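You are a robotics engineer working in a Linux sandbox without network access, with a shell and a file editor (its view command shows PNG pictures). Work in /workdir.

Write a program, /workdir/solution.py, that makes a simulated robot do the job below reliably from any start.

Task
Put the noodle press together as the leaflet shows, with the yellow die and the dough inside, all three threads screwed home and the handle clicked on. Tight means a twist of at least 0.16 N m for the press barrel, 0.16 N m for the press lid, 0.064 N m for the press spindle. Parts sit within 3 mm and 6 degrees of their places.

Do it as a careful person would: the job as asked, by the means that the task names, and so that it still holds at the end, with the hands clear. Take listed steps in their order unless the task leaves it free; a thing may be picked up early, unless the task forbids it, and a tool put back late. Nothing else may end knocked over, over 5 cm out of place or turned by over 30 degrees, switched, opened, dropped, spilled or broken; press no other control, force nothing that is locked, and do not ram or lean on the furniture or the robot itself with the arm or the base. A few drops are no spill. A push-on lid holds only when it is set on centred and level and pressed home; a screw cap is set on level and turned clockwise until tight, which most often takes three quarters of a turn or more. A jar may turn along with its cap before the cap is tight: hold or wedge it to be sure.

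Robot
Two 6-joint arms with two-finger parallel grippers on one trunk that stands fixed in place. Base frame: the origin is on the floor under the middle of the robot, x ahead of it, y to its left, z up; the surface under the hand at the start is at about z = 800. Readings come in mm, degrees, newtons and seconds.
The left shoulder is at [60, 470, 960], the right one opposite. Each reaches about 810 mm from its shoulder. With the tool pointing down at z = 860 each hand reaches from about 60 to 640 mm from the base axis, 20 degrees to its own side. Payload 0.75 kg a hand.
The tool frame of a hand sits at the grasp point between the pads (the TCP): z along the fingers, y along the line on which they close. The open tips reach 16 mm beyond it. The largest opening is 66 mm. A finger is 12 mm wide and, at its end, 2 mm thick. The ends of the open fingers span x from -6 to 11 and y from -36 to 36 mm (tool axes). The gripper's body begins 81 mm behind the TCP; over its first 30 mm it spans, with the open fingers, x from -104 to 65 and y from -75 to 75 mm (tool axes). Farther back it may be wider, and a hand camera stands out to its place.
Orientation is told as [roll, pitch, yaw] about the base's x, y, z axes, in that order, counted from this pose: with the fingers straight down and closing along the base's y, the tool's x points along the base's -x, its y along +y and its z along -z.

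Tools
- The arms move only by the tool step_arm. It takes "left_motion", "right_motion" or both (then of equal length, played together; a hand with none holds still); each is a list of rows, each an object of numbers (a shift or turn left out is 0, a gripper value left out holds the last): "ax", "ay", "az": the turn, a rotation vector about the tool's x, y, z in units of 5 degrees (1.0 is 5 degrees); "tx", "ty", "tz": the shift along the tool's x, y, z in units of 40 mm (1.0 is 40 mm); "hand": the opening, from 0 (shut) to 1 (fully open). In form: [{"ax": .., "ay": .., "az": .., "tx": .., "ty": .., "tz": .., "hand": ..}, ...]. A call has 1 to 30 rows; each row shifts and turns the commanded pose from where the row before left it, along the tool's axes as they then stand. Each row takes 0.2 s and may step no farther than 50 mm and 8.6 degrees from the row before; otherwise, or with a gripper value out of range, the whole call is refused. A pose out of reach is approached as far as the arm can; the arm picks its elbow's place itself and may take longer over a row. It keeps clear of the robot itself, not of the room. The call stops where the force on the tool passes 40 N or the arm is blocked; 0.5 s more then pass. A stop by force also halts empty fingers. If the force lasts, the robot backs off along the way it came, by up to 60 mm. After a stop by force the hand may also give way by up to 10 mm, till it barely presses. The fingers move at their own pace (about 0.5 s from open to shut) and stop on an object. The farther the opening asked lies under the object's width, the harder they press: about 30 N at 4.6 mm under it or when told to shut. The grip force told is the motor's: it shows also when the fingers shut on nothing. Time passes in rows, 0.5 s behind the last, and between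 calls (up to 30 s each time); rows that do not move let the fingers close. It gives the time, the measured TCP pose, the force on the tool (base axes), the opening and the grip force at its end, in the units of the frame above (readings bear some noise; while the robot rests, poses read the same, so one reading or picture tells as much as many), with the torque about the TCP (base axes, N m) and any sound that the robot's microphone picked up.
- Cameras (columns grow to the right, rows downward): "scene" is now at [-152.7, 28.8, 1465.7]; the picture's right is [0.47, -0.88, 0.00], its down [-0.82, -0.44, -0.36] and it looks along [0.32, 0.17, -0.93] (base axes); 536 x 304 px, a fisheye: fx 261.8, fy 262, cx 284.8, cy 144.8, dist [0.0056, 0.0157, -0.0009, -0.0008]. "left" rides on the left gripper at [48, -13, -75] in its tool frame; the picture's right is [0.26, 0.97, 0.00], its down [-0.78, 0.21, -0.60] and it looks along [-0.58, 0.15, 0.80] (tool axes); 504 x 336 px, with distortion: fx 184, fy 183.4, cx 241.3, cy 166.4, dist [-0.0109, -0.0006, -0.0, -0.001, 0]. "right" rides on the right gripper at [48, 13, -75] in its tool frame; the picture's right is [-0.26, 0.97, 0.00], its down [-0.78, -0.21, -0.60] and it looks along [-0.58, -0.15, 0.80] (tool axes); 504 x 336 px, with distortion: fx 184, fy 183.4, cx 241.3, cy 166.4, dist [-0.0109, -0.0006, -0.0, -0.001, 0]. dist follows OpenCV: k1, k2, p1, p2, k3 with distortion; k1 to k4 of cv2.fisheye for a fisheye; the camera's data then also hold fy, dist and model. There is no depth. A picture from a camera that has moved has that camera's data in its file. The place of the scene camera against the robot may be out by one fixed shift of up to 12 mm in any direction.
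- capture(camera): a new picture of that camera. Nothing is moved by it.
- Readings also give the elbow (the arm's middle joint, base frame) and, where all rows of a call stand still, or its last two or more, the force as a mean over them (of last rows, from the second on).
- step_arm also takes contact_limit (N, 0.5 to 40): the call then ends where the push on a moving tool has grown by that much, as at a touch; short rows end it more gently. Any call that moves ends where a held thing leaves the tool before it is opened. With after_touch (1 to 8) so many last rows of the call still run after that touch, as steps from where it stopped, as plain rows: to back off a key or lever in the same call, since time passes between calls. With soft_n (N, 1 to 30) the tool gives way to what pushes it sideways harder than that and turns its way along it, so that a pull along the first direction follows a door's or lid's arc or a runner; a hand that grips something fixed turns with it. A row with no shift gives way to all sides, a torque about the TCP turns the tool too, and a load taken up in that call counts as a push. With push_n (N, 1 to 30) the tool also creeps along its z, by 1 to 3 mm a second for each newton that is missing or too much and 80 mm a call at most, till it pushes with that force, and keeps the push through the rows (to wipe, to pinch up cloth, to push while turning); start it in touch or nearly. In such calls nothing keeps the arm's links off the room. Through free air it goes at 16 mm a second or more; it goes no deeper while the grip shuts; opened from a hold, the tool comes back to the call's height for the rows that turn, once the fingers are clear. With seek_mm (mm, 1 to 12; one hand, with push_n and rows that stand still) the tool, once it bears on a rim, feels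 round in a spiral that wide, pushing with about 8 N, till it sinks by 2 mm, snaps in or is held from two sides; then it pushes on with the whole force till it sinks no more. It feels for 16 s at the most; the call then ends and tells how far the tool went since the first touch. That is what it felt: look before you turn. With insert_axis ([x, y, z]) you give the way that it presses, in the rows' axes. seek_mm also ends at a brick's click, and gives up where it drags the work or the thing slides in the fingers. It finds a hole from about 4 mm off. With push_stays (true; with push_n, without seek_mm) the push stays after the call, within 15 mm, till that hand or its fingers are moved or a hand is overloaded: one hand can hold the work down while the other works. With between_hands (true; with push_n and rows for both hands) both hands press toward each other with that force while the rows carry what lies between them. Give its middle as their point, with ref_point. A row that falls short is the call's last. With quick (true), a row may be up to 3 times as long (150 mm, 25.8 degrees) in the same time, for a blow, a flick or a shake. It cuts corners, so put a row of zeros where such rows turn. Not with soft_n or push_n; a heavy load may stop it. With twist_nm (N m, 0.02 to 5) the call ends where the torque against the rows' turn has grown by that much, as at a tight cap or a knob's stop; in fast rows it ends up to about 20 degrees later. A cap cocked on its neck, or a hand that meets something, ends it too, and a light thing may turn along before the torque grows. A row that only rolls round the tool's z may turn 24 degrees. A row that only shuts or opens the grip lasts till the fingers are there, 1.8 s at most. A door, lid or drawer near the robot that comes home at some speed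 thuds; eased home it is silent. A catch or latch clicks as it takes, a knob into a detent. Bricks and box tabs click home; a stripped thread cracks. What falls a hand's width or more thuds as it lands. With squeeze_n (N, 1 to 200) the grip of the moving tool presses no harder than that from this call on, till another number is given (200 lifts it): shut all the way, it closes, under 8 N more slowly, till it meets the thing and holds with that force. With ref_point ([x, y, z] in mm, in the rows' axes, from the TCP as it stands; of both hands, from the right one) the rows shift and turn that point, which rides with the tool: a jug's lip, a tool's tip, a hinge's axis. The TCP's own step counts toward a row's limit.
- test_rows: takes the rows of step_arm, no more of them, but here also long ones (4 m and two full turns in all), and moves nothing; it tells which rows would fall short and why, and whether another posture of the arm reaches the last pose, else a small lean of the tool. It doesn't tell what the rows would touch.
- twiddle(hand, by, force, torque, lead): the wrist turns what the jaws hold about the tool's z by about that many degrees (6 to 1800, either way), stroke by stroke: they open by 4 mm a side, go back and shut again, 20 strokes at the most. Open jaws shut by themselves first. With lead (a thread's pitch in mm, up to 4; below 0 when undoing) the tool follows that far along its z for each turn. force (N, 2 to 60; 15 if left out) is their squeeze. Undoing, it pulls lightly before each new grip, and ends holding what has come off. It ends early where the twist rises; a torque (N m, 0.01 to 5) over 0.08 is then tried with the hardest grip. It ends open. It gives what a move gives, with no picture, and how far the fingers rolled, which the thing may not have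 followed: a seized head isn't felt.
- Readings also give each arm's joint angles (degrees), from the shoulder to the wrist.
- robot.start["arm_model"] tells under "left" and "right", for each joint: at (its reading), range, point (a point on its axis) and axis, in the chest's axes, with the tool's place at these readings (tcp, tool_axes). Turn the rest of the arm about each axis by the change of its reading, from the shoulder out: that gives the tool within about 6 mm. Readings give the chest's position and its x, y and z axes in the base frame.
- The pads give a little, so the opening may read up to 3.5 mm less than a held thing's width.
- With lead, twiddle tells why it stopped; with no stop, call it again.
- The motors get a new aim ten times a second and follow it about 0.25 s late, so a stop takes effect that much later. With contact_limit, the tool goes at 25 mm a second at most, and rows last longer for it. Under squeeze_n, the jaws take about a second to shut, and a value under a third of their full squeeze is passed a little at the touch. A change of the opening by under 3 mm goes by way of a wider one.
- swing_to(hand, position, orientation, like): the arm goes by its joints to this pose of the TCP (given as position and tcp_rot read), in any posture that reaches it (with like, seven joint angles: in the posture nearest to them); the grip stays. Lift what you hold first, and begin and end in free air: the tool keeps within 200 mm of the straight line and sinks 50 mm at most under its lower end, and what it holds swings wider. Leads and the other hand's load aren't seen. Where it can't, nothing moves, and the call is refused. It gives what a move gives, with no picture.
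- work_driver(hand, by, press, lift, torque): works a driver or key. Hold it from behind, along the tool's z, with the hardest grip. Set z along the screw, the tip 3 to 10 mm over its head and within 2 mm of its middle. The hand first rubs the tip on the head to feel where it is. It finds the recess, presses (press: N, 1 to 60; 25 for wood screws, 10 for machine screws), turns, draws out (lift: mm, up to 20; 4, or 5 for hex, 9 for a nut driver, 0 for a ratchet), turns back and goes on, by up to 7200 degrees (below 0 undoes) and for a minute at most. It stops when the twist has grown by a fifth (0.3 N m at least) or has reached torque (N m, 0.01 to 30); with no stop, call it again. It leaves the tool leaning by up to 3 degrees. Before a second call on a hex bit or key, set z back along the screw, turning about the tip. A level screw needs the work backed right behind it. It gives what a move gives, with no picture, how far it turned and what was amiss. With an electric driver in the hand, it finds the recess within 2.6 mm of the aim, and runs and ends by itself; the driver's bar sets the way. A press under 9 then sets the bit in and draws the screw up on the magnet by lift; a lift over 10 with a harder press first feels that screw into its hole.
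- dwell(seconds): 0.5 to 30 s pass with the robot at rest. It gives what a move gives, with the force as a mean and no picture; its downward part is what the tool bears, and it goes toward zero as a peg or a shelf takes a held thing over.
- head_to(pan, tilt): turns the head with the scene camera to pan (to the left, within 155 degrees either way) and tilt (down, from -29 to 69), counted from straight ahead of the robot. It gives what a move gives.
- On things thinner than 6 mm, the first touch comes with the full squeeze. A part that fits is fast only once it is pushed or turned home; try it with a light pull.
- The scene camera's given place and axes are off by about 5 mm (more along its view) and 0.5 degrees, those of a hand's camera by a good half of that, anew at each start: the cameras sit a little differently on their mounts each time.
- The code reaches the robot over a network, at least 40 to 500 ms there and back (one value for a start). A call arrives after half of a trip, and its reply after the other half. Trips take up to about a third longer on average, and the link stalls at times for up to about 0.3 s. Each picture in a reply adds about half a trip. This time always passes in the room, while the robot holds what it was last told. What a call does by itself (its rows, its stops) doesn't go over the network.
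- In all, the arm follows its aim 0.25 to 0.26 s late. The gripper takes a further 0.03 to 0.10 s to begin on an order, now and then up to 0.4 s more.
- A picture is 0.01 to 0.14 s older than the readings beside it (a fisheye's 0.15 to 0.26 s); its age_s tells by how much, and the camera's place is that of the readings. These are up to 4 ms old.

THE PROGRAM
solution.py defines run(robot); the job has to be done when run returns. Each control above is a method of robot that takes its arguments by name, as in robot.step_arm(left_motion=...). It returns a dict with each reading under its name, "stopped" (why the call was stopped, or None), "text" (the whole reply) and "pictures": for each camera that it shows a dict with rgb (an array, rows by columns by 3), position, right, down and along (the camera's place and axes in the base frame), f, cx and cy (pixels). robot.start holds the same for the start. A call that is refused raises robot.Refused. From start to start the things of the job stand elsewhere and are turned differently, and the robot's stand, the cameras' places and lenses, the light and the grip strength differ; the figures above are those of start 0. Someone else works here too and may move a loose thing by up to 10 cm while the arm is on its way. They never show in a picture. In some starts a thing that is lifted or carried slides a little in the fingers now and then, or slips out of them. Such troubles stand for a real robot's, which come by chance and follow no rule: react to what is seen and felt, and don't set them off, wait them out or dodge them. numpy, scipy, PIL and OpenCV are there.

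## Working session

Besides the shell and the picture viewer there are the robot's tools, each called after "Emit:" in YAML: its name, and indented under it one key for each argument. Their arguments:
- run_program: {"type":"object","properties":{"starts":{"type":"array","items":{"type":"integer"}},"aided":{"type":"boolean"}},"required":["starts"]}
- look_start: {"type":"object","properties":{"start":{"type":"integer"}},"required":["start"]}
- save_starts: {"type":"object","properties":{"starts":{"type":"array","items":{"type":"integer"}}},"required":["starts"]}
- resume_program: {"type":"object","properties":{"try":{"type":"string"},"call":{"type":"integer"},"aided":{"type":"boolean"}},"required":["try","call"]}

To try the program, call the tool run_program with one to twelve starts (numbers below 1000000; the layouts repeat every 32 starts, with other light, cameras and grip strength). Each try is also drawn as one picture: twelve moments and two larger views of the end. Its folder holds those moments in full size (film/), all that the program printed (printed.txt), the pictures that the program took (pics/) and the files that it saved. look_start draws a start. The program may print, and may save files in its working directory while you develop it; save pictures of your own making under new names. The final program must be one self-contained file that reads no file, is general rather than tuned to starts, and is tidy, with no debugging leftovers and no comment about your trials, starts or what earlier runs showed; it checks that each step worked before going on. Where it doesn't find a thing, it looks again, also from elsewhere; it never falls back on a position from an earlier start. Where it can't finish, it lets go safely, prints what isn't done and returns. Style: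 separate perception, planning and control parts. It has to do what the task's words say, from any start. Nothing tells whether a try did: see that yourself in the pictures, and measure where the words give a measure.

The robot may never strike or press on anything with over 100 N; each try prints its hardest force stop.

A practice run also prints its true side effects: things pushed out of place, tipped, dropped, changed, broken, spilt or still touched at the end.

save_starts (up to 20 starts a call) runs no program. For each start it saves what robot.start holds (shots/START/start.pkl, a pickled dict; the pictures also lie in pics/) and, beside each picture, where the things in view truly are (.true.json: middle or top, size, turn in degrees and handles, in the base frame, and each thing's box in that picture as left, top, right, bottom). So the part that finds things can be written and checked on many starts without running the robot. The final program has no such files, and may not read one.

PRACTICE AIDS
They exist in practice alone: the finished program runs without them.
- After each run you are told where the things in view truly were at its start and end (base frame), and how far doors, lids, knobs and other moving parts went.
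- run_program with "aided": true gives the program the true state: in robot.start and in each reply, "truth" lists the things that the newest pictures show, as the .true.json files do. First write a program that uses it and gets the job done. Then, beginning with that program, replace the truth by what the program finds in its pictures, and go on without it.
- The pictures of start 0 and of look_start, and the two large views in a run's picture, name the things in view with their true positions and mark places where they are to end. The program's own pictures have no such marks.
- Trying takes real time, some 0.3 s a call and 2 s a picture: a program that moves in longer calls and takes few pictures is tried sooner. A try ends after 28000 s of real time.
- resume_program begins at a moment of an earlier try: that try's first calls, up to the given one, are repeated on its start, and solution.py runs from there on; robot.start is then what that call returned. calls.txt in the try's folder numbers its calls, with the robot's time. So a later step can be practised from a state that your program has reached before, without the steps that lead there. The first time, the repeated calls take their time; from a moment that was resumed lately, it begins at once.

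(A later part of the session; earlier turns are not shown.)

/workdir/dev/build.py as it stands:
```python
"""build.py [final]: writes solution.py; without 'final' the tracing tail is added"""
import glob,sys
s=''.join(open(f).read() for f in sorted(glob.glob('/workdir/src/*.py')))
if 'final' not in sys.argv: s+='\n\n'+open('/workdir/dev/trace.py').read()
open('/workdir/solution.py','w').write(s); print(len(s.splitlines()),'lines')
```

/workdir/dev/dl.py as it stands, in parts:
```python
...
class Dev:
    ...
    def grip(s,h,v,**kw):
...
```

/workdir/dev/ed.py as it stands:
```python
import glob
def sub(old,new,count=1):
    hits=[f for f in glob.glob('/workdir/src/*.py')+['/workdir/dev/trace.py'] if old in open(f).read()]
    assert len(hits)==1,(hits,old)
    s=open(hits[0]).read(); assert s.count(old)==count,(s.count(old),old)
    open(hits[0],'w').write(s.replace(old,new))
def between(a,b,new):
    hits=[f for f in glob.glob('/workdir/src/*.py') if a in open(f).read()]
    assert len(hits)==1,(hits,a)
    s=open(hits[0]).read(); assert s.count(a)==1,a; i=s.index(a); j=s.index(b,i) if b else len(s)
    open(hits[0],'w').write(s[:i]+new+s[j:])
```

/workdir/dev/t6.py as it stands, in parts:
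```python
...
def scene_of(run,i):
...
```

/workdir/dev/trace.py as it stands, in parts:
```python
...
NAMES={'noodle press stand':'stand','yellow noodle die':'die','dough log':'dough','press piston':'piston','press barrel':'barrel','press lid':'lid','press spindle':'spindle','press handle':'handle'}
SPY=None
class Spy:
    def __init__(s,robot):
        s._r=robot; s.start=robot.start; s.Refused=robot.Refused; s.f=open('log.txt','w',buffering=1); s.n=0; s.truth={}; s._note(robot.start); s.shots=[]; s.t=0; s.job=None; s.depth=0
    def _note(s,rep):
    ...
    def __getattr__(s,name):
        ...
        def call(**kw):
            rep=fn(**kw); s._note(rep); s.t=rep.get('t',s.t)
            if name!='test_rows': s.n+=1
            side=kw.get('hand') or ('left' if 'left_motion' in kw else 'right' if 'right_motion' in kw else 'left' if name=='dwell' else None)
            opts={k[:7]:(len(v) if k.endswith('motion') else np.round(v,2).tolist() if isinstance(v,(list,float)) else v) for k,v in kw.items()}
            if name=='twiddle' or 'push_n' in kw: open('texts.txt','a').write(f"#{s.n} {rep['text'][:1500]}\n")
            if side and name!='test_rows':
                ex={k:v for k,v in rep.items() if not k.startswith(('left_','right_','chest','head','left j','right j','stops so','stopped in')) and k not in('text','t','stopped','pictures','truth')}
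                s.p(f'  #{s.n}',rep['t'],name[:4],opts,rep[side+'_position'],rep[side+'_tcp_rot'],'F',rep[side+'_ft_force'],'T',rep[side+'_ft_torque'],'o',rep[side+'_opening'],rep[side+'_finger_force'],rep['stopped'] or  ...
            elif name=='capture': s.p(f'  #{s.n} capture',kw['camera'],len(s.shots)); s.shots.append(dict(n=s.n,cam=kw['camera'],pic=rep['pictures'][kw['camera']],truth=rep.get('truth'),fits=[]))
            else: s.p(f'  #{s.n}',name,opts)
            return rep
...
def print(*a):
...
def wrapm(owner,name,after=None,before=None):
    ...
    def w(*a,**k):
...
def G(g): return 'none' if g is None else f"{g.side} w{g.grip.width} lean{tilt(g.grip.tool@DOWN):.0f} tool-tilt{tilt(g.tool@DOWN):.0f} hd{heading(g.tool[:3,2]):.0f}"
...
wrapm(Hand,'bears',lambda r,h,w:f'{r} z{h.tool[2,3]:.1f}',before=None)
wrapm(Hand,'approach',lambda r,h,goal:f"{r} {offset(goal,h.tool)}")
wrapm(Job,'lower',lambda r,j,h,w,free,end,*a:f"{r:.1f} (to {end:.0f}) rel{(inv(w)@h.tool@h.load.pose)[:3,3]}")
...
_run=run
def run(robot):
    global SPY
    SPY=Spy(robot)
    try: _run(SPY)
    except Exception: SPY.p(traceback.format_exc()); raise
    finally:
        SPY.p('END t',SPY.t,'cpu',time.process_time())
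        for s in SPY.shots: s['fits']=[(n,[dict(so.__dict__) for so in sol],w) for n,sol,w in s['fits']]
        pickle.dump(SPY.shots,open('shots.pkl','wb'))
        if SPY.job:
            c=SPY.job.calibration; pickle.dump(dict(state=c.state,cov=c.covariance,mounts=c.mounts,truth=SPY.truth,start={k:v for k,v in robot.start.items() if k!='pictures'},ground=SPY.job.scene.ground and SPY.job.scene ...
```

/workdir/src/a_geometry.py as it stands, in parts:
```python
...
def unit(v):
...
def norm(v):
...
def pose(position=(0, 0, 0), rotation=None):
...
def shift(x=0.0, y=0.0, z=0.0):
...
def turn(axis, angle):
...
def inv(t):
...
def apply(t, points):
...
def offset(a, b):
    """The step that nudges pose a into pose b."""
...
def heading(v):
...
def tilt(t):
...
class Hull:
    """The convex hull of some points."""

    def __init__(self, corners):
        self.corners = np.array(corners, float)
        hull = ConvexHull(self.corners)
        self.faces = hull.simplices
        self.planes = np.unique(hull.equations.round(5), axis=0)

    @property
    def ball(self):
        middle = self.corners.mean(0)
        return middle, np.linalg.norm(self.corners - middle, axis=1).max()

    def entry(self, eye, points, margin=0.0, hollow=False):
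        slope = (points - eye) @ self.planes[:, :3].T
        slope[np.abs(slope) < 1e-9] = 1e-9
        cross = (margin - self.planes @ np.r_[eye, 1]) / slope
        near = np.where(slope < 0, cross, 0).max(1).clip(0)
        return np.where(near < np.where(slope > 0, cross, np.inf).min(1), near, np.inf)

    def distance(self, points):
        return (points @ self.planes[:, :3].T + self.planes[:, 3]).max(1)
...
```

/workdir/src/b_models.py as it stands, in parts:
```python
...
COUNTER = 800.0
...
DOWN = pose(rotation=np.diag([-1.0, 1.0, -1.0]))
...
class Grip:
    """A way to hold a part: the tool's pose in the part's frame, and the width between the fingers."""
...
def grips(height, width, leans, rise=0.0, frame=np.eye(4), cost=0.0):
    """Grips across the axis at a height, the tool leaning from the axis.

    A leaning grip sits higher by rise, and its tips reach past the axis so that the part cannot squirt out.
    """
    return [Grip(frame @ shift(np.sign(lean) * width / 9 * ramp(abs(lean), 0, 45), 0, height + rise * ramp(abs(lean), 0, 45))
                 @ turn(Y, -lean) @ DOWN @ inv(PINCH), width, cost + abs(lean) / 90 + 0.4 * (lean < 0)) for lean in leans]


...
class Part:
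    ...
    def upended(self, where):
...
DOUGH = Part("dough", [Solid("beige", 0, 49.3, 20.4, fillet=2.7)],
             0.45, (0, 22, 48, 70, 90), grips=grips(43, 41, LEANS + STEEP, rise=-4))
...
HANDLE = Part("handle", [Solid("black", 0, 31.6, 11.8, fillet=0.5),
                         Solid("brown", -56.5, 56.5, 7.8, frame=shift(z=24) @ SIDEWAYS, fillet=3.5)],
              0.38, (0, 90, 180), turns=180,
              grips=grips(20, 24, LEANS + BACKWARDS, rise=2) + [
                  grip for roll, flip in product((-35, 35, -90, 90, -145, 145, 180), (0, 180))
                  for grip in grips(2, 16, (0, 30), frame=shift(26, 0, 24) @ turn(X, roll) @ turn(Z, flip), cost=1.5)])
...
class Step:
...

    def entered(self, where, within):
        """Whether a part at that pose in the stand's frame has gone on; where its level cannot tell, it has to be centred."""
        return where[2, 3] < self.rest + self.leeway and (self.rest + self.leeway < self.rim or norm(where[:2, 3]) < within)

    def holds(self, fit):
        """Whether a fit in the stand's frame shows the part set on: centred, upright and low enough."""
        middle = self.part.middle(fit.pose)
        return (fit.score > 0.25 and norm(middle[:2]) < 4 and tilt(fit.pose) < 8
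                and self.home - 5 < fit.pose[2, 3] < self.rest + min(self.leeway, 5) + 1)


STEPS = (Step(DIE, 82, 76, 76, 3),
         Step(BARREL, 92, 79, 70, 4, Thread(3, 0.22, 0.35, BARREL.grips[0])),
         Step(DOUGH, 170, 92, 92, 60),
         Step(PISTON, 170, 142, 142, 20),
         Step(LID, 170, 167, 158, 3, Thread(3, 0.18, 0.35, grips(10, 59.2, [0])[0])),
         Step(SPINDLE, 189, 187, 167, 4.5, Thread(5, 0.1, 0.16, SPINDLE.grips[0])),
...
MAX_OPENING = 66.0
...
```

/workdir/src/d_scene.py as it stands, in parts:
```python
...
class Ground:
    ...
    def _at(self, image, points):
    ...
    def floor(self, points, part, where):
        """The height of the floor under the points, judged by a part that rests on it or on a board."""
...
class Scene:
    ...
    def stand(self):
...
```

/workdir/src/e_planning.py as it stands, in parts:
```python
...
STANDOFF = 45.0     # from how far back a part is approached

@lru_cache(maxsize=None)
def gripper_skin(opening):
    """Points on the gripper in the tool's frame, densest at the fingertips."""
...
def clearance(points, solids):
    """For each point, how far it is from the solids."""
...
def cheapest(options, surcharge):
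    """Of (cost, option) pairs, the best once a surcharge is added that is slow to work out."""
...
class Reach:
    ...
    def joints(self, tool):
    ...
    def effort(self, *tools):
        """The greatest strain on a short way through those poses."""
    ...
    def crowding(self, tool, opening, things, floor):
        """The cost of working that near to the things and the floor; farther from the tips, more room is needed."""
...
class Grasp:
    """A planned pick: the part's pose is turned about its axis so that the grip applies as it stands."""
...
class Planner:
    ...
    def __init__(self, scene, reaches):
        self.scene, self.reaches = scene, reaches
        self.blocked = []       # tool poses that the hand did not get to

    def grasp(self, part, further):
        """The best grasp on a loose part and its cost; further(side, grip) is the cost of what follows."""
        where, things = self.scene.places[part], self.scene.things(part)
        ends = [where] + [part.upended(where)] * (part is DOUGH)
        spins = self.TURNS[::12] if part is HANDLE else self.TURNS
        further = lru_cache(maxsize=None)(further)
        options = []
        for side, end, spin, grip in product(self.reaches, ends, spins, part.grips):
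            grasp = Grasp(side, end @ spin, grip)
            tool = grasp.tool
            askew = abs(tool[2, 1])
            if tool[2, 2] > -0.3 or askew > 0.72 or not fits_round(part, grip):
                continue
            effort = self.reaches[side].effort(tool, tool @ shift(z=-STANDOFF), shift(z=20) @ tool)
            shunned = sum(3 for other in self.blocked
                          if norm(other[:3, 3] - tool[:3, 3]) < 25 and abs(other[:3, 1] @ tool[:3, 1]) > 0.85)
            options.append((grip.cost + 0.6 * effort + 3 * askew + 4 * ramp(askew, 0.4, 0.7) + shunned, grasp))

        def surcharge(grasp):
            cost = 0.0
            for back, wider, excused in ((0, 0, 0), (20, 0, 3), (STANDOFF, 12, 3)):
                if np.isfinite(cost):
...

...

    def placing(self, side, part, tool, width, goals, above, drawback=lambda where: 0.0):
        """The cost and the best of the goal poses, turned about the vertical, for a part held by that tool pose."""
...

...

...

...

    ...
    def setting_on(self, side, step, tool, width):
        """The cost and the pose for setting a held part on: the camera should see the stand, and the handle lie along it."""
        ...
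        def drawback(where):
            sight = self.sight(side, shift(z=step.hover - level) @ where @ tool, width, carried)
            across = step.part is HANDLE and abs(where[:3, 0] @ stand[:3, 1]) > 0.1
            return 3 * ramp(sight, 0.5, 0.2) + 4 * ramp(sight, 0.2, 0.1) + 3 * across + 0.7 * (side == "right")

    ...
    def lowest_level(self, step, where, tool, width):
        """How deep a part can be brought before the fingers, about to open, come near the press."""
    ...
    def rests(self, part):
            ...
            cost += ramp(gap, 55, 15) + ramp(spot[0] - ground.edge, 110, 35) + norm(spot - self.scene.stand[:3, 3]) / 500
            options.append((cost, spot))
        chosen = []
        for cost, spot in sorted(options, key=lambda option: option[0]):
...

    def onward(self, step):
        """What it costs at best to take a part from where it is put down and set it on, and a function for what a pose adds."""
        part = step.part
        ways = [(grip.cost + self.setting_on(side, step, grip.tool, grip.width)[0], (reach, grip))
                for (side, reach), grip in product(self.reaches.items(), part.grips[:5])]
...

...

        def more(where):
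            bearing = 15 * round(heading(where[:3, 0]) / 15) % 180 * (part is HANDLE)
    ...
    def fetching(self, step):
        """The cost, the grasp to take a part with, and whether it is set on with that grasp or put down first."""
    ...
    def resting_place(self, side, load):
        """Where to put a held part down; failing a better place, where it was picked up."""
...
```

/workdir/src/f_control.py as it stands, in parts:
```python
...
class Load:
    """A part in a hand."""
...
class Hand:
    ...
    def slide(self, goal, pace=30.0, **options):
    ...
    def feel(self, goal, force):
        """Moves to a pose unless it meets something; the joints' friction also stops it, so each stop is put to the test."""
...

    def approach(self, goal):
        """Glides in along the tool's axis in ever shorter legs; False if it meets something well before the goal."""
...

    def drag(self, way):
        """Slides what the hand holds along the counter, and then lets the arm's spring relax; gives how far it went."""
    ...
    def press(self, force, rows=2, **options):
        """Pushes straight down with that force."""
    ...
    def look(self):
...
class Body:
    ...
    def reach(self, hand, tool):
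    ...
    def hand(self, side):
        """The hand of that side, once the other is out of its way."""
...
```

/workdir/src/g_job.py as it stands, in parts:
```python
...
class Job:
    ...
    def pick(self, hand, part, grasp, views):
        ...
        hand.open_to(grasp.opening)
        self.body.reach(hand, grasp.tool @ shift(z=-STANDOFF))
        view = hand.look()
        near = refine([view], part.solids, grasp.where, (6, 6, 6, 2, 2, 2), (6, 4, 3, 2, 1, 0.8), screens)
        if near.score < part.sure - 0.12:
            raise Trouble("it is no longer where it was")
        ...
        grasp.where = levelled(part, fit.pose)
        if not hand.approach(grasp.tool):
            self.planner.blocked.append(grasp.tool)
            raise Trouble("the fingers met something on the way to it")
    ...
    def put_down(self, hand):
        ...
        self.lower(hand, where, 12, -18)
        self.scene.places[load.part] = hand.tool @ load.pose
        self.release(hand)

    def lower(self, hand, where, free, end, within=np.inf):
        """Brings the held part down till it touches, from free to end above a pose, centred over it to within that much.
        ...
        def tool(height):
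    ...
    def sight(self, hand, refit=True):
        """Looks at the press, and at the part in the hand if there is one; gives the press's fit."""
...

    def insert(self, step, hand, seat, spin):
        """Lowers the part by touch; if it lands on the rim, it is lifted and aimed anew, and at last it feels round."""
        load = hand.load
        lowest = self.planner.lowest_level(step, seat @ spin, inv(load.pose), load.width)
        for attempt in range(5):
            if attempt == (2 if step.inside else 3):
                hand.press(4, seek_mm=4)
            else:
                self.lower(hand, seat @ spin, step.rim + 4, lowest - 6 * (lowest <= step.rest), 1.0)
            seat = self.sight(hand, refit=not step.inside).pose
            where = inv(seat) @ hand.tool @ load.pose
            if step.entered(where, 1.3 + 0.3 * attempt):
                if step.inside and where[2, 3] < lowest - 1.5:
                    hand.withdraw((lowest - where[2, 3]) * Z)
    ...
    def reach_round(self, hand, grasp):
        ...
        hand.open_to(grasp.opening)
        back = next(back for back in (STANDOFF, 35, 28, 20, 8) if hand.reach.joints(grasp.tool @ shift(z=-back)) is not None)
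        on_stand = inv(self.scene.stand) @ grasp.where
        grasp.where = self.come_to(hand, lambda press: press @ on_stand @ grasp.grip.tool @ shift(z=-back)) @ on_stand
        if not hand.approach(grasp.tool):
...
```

```bash
cd /workdir; cat > /tmp/e8.py <<'E'
import sys; sys.path.insert(0,'/workdir/dev')
from ed import *
# standoff
sub('''    def placing(self, side, part''','''    def standoff(self, grasp):
        """How far back along the tool's axis an approach begins: well clear of the things, if the arm reaches that far."""
        tools = {back: grasp.tool @ shift(z=-back) for back in (8, 20, 28, 35, STANDOFF, 60, 75)}
        backs = [back for back, tool in tools.items() if self.reaches[grasp.side].joints(tool) is not None]
        skin, things = gripper_skin(2 * round(grasp.opening / 2)), self.scene.things()
        return max(backs, key=lambda back: (back >= STANDOFF, min(clearance(apply(tools[back], skin), things).min(), 22)), default=0)

    def placing(self, side, part''')
sub('''        self.body.reach(hand, grasp.tool @ shift(z=-STANDOFF))
        view = hand.look()''','''        self.body.reach(hand, grasp.tool @ shift(z=-self.planner.standoff(grasp)))
        view = hand.look()''')
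sub('near.score < part.sure - 0.12','near.score < part.sure')
sub('''        back = next(back for back in (STANDOFF, 35, 28, 20, 8) if hand.reach.joints(grasp.tool @ shift(z=-back)) is not None)
        on_stand = inv(self.scene.stand) @ grasp.where
''','''        back, on_stand = self.planner.standoff(grasp), inv(self.scene.stand) @ grasp.where
''')
between('''    def approach(self, goal):''','''    def drag(self''','''    def approach(self, goal, slack=4.5):
        """Glides in along the tool's axis in ever shorter legs; False if it ends more than slack short of the goal."""
        back = -offset(goal, self.tool)[2]
        free = all(self.slide(goal @ shift(z=-gap), 12) for gap in (back - 12, 25) if gap >= 25)
        for gap in (10, 3, 0):
            free = free and self.feel(goal @ shift(z=-gap), 6)
        return (np.abs(offset(goal, self.tool)[:3]) < [4, 5, slack]).all()

''')
sub('''        if not hand.approach(grasp.tool):
            self.planner.blocked''','''        if not hand.approach(grasp.tool, 4.5 if tilt(grasp.where) < 60 else 6):
            self.planner.blocked''')
sub("wrapm(Hand,'approach',lambda r,h,goal:","wrapm(Hand,'approach',lambda r,h,goal,*a:")
# insert
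between('''    def insert(self, step, hand, seat, spin):''','''            seat = self.sight(hand, refit=not step.inside).pose
            where = inv(seat)''','''    def insert(self, step, hand, seat, spin):
        """Lowers the part by touch. If it lands on the rim, it is aimed anew, then a little beside, and at last it feels round."""
        load = hand.load
        lowest = self.planner.lowest_level(step, seat @ spin, inv(load.pose), load.width)
        aims = [(0, 0)] * 2 + ([(2.5, 0), (-2.5, 0), (0, 2.5), (0, -2.5)] if step.telling else [(0, 0)] * 2) + [None, (0, 0)]
        for attempt, aim in enumerate(aims):
            if aim is None:
                hand.press(4, seek_mm=6)
            else:
                sideways = unit(hand.tool[:3, 1] * [1, 1, 0])
                way = aim[0] * np.cross(sideways, Z) + aim[1] * sideways
                self.lower(hand, pose(way) @ seat @ spin, step.rim + 4, lowest - 6 * (lowest <= step.rest), 1.0)
''')
sub('if step.entered(where, 1.3 + 0.3 * attempt):','if where[2, 3] < step.rest + step.leeway and (step.telling or norm(where[:2, 3]) < 1.3 + 0.3 * attempt):')
between('''    def entered(self, where, within):''','''    def holds(self, fit):''','''    @property
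    def telling(self):
        """Whether the level at which the part lands tells that it has gone on; if not, it has to be seen centred."""
        return self.rest + self.leeway < self.rim

''')
# blind set-on
sub('''            across = step.part is HANDLE and abs(where[:3, 0] @ stand[:3, 1]) > 0.1
''','''            if sight < 0.1 and (where @ tool @ self.reaches[side].calibration.mounts[side])[2, 2] > -0.2:
                return np.inf
            across = step.part is HANDLE and abs(where[:3, 0] @ stand[:3, 1]) > 0.1
''')
# onward
between('''        @lru_cache(maxsize=None)
        def taking(''','''        def more(where):''','''        def fetching(reach, grip, seats):
            tools = [seat @ grip.tool for seat in seats]
            return cheapest([(0.6 * reach.effort(tool, tool @ shift(z=-STANDOFF)), tool) for tool in tools],
                            lambda tool: reach.crowding(tool, min(grip.width + 18, MAX_OPENING), things, lambda points: COUNTER))[0]

        @lru_cache(maxsize=None)
        def taking(x, y, bearing):
            seats = [shift(x, y, COUNTER) @ turn(Z, bearing) @ spin for spin in self.TURNS[::12 if part is HANDLE else 2]]
            return cheapest(ways, lambda way: fetching(*way, seats))[0]

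''')
sub('''        part = step.part
        ways = [(grip.cost''','''        part, things = step.part, self.scene.things(step.part)
        ways = [(grip.cost''')
sub('''            options.append((cost, spot))
''','''            options.append((cost + sum(4 for other, used in self.relayed if other is part and norm(used - spot) < 45), spot))
''')
sub('''        self.blocked = []       # tool poses that the hand did not get to
''','''        self.blocked = []       # tool poses that the hand did not get to
        self.relayed = []       # parts that were put down, and where
''')
sub('''        self.scene.places[load.part] = hand.tool @ load.pose
''','''        self.scene.places[load.part] = hand.tool @ load.pose
        self.planner.relayed.append((load.part, where[:3, 3]))
''')
sub('''        ends = [where] + [part.upended(where)] * (part is DOUGH)
''','''        if part is not HANDLE:
            where = where @ turn(Z, heading(where[2]))
        ends = [where] + [part.upended(where)] * (part is DOUGH)
''')
sub('''    return [Grip(frame @ shift(np.sign(lean) * width / 9 * ramp''','''    past = min(width / 9, (width - 22) / 4)
    return [Grip(frame @ shift(np.sign(lean) * past * ramp''')
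E
python3 /tmp/e8.py; grep -n "def heading" -A3 src/a_geometry.py; grep -n "def offset" -A5 src/a_geometry.py; cd dev; cat > t7.py <<'E'
from why import *
for run,i,k in (('027_start14',119,6),('027_start14',124,6),('027_start22',110,5),('027_start22',30,1),('027_start4',79,4)):
    sc,pl,S=scene_of(run,i); step=STEPS[k]; part=step.part
    for leg in range(4):
        t=time.process_time(); c,g,d=pl.fetching(step); print(run,part.name,f'{c:.1f}',G(g),d,g and pl.standoff(g),f'{time.process_time()-t:.0f}s')
        if d or g is None: break
        del sc.places[part]; w=pl.resting_place(g.side,Load(part,inv(g.grip.tool),g.grip.width,None)); sc.places[part]=w; pl.relayed.append((part,w[:3,3])); print('  ->',w[:3,3],tilt(w),heading(w[:3,0]))
E
OMP_NUM_THREADS=1 python3 t7.py
```

```text
93:def heading(v):
94-    return float(np.degrees(np.arctan2(v[1], v[0])))
95-
96-
75:def offset(a, b):
76-    """The step that nudges pose a into pose b."""
77-    d = inv(a) @ b
78-    return np.concatenate([d[:3, 3], rotvec(d)])
79-
80-
027_start14 handle 8.1 right w24 lean15 tool-tilt15 hd71 False 45.0 14s
  -> [384. -28. 800.] 0.0 14.999999999999998
027_start14 handle 3.5 left w24 lean15 tool-tilt15 hd15 True 45.0 2s
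027_start14 handle 8.2 right w24 lean15 tool-tilt16 hd135 False 45.0 12s
  -> [384. -28. 800.] 0.0 14.999999999999998
027_start14 handle 3.5 left w24 lean15 tool-tilt15 hd15 True 45.0 2s
027_start22 spindle 18.0 right w26 lean125 tool-tilt42 hd70 False 45.0 11s
  -> [456.09 -72.43 812.5 ] 90.0 75.0
027_start22 spindle 7.8 left w26 lean60 tool-tilt30 hd-105 True 45.0 16s
027_start22 barrel 1.8 left w51.2 lean45 tool-tilt45 hd-31 True 75 6s
027_start4 lid 3.0 left w26 lean45 tool-tilt45 hd-37 True 45.0 4s
```

```bash
cd /workdir/dev; cat > t7.py <<'E'
from why import *
sc,pl,S=scene_of('027_start22',111); step=STEPS[5]; part=step.part; w=sc.places[part]; w=w@turn(Z,heading(w[2])); print(w, part.lowest(w), sc.ground._at(sc.ground.bright,apply(w,part.skin)).mean())
for side in pl.reaches:
  for g in part.grips:
    for spin in (0,180):
        gr=Grasp(side,w@turn(Z,spin),g); t=gr.tool; r=pl.reaches[side]
        if t[2,2]>-0.3: continue
        e=r.effort(t,t@shift(z=-STANDOFF),shift(z=20)@t)
        if np.isfinite(e):
            pts=apply(t,gripper_skin(44))
            print(side,G(gr),f'{tilt(g.tool@DOWN)*np.sign(g.tool[0,2]):.0f} e{e:.1f} crowd',r.crowding(t,44,sc.things(part),lambda p:sc.ground.floor(p,part,w)).__round__(1),'low',(pts[:,2].min()-part.lowest(w)).round(1),'set',round(pl.setting_on(side,step,g.tool,g.width)[0],1))
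E
OMP_NUM_THREADS=1 python3 t7.py
```

```text
[[ -0.05   0.93   0.36 532.67]
 [ -0.13  -0.36   0.92 -27.03]
 [  0.99   0.     0.14 802.22]
 [  0.     0.     0.     1.  ]] 796.4790166046744 0.8864864864864865
right right w26 lean125 tool-tilt43 hd69 125 e0.8 crowd 0.2 low 4.9 set inf
right right w26 lean140 tool-tilt58 hd69 140 e0.9 crowd inf low 0.7 set inf
right right w26 lean135 tool-tilt53 hd69 -135 e0.6 crowd inf low -11.6 set inf
```

```bash
cd /workdir; cat > /tmp/e9.py <<'E'
import sys; sys.path.insert(0,'/workdir/dev')
from ed import *
sub("            rep=fn(**kw); s._note(rep);","            if s.t>1900: raise Enough()\n            rep=fn(**kw); s._note(rep);")
sub("SPY=None\n","SPY=None\nclass Enough(BaseException): pass\n")
sub("    try: _run(SPY)\n","    try: _run(SPY)\n    except Enough: builtins.print('cut short')\n")
E
python3 /tmp/e9.py; python3 dev/build.py; python3 -c "import solution"; cp -r src src_028
```

```text
2501 lines
```

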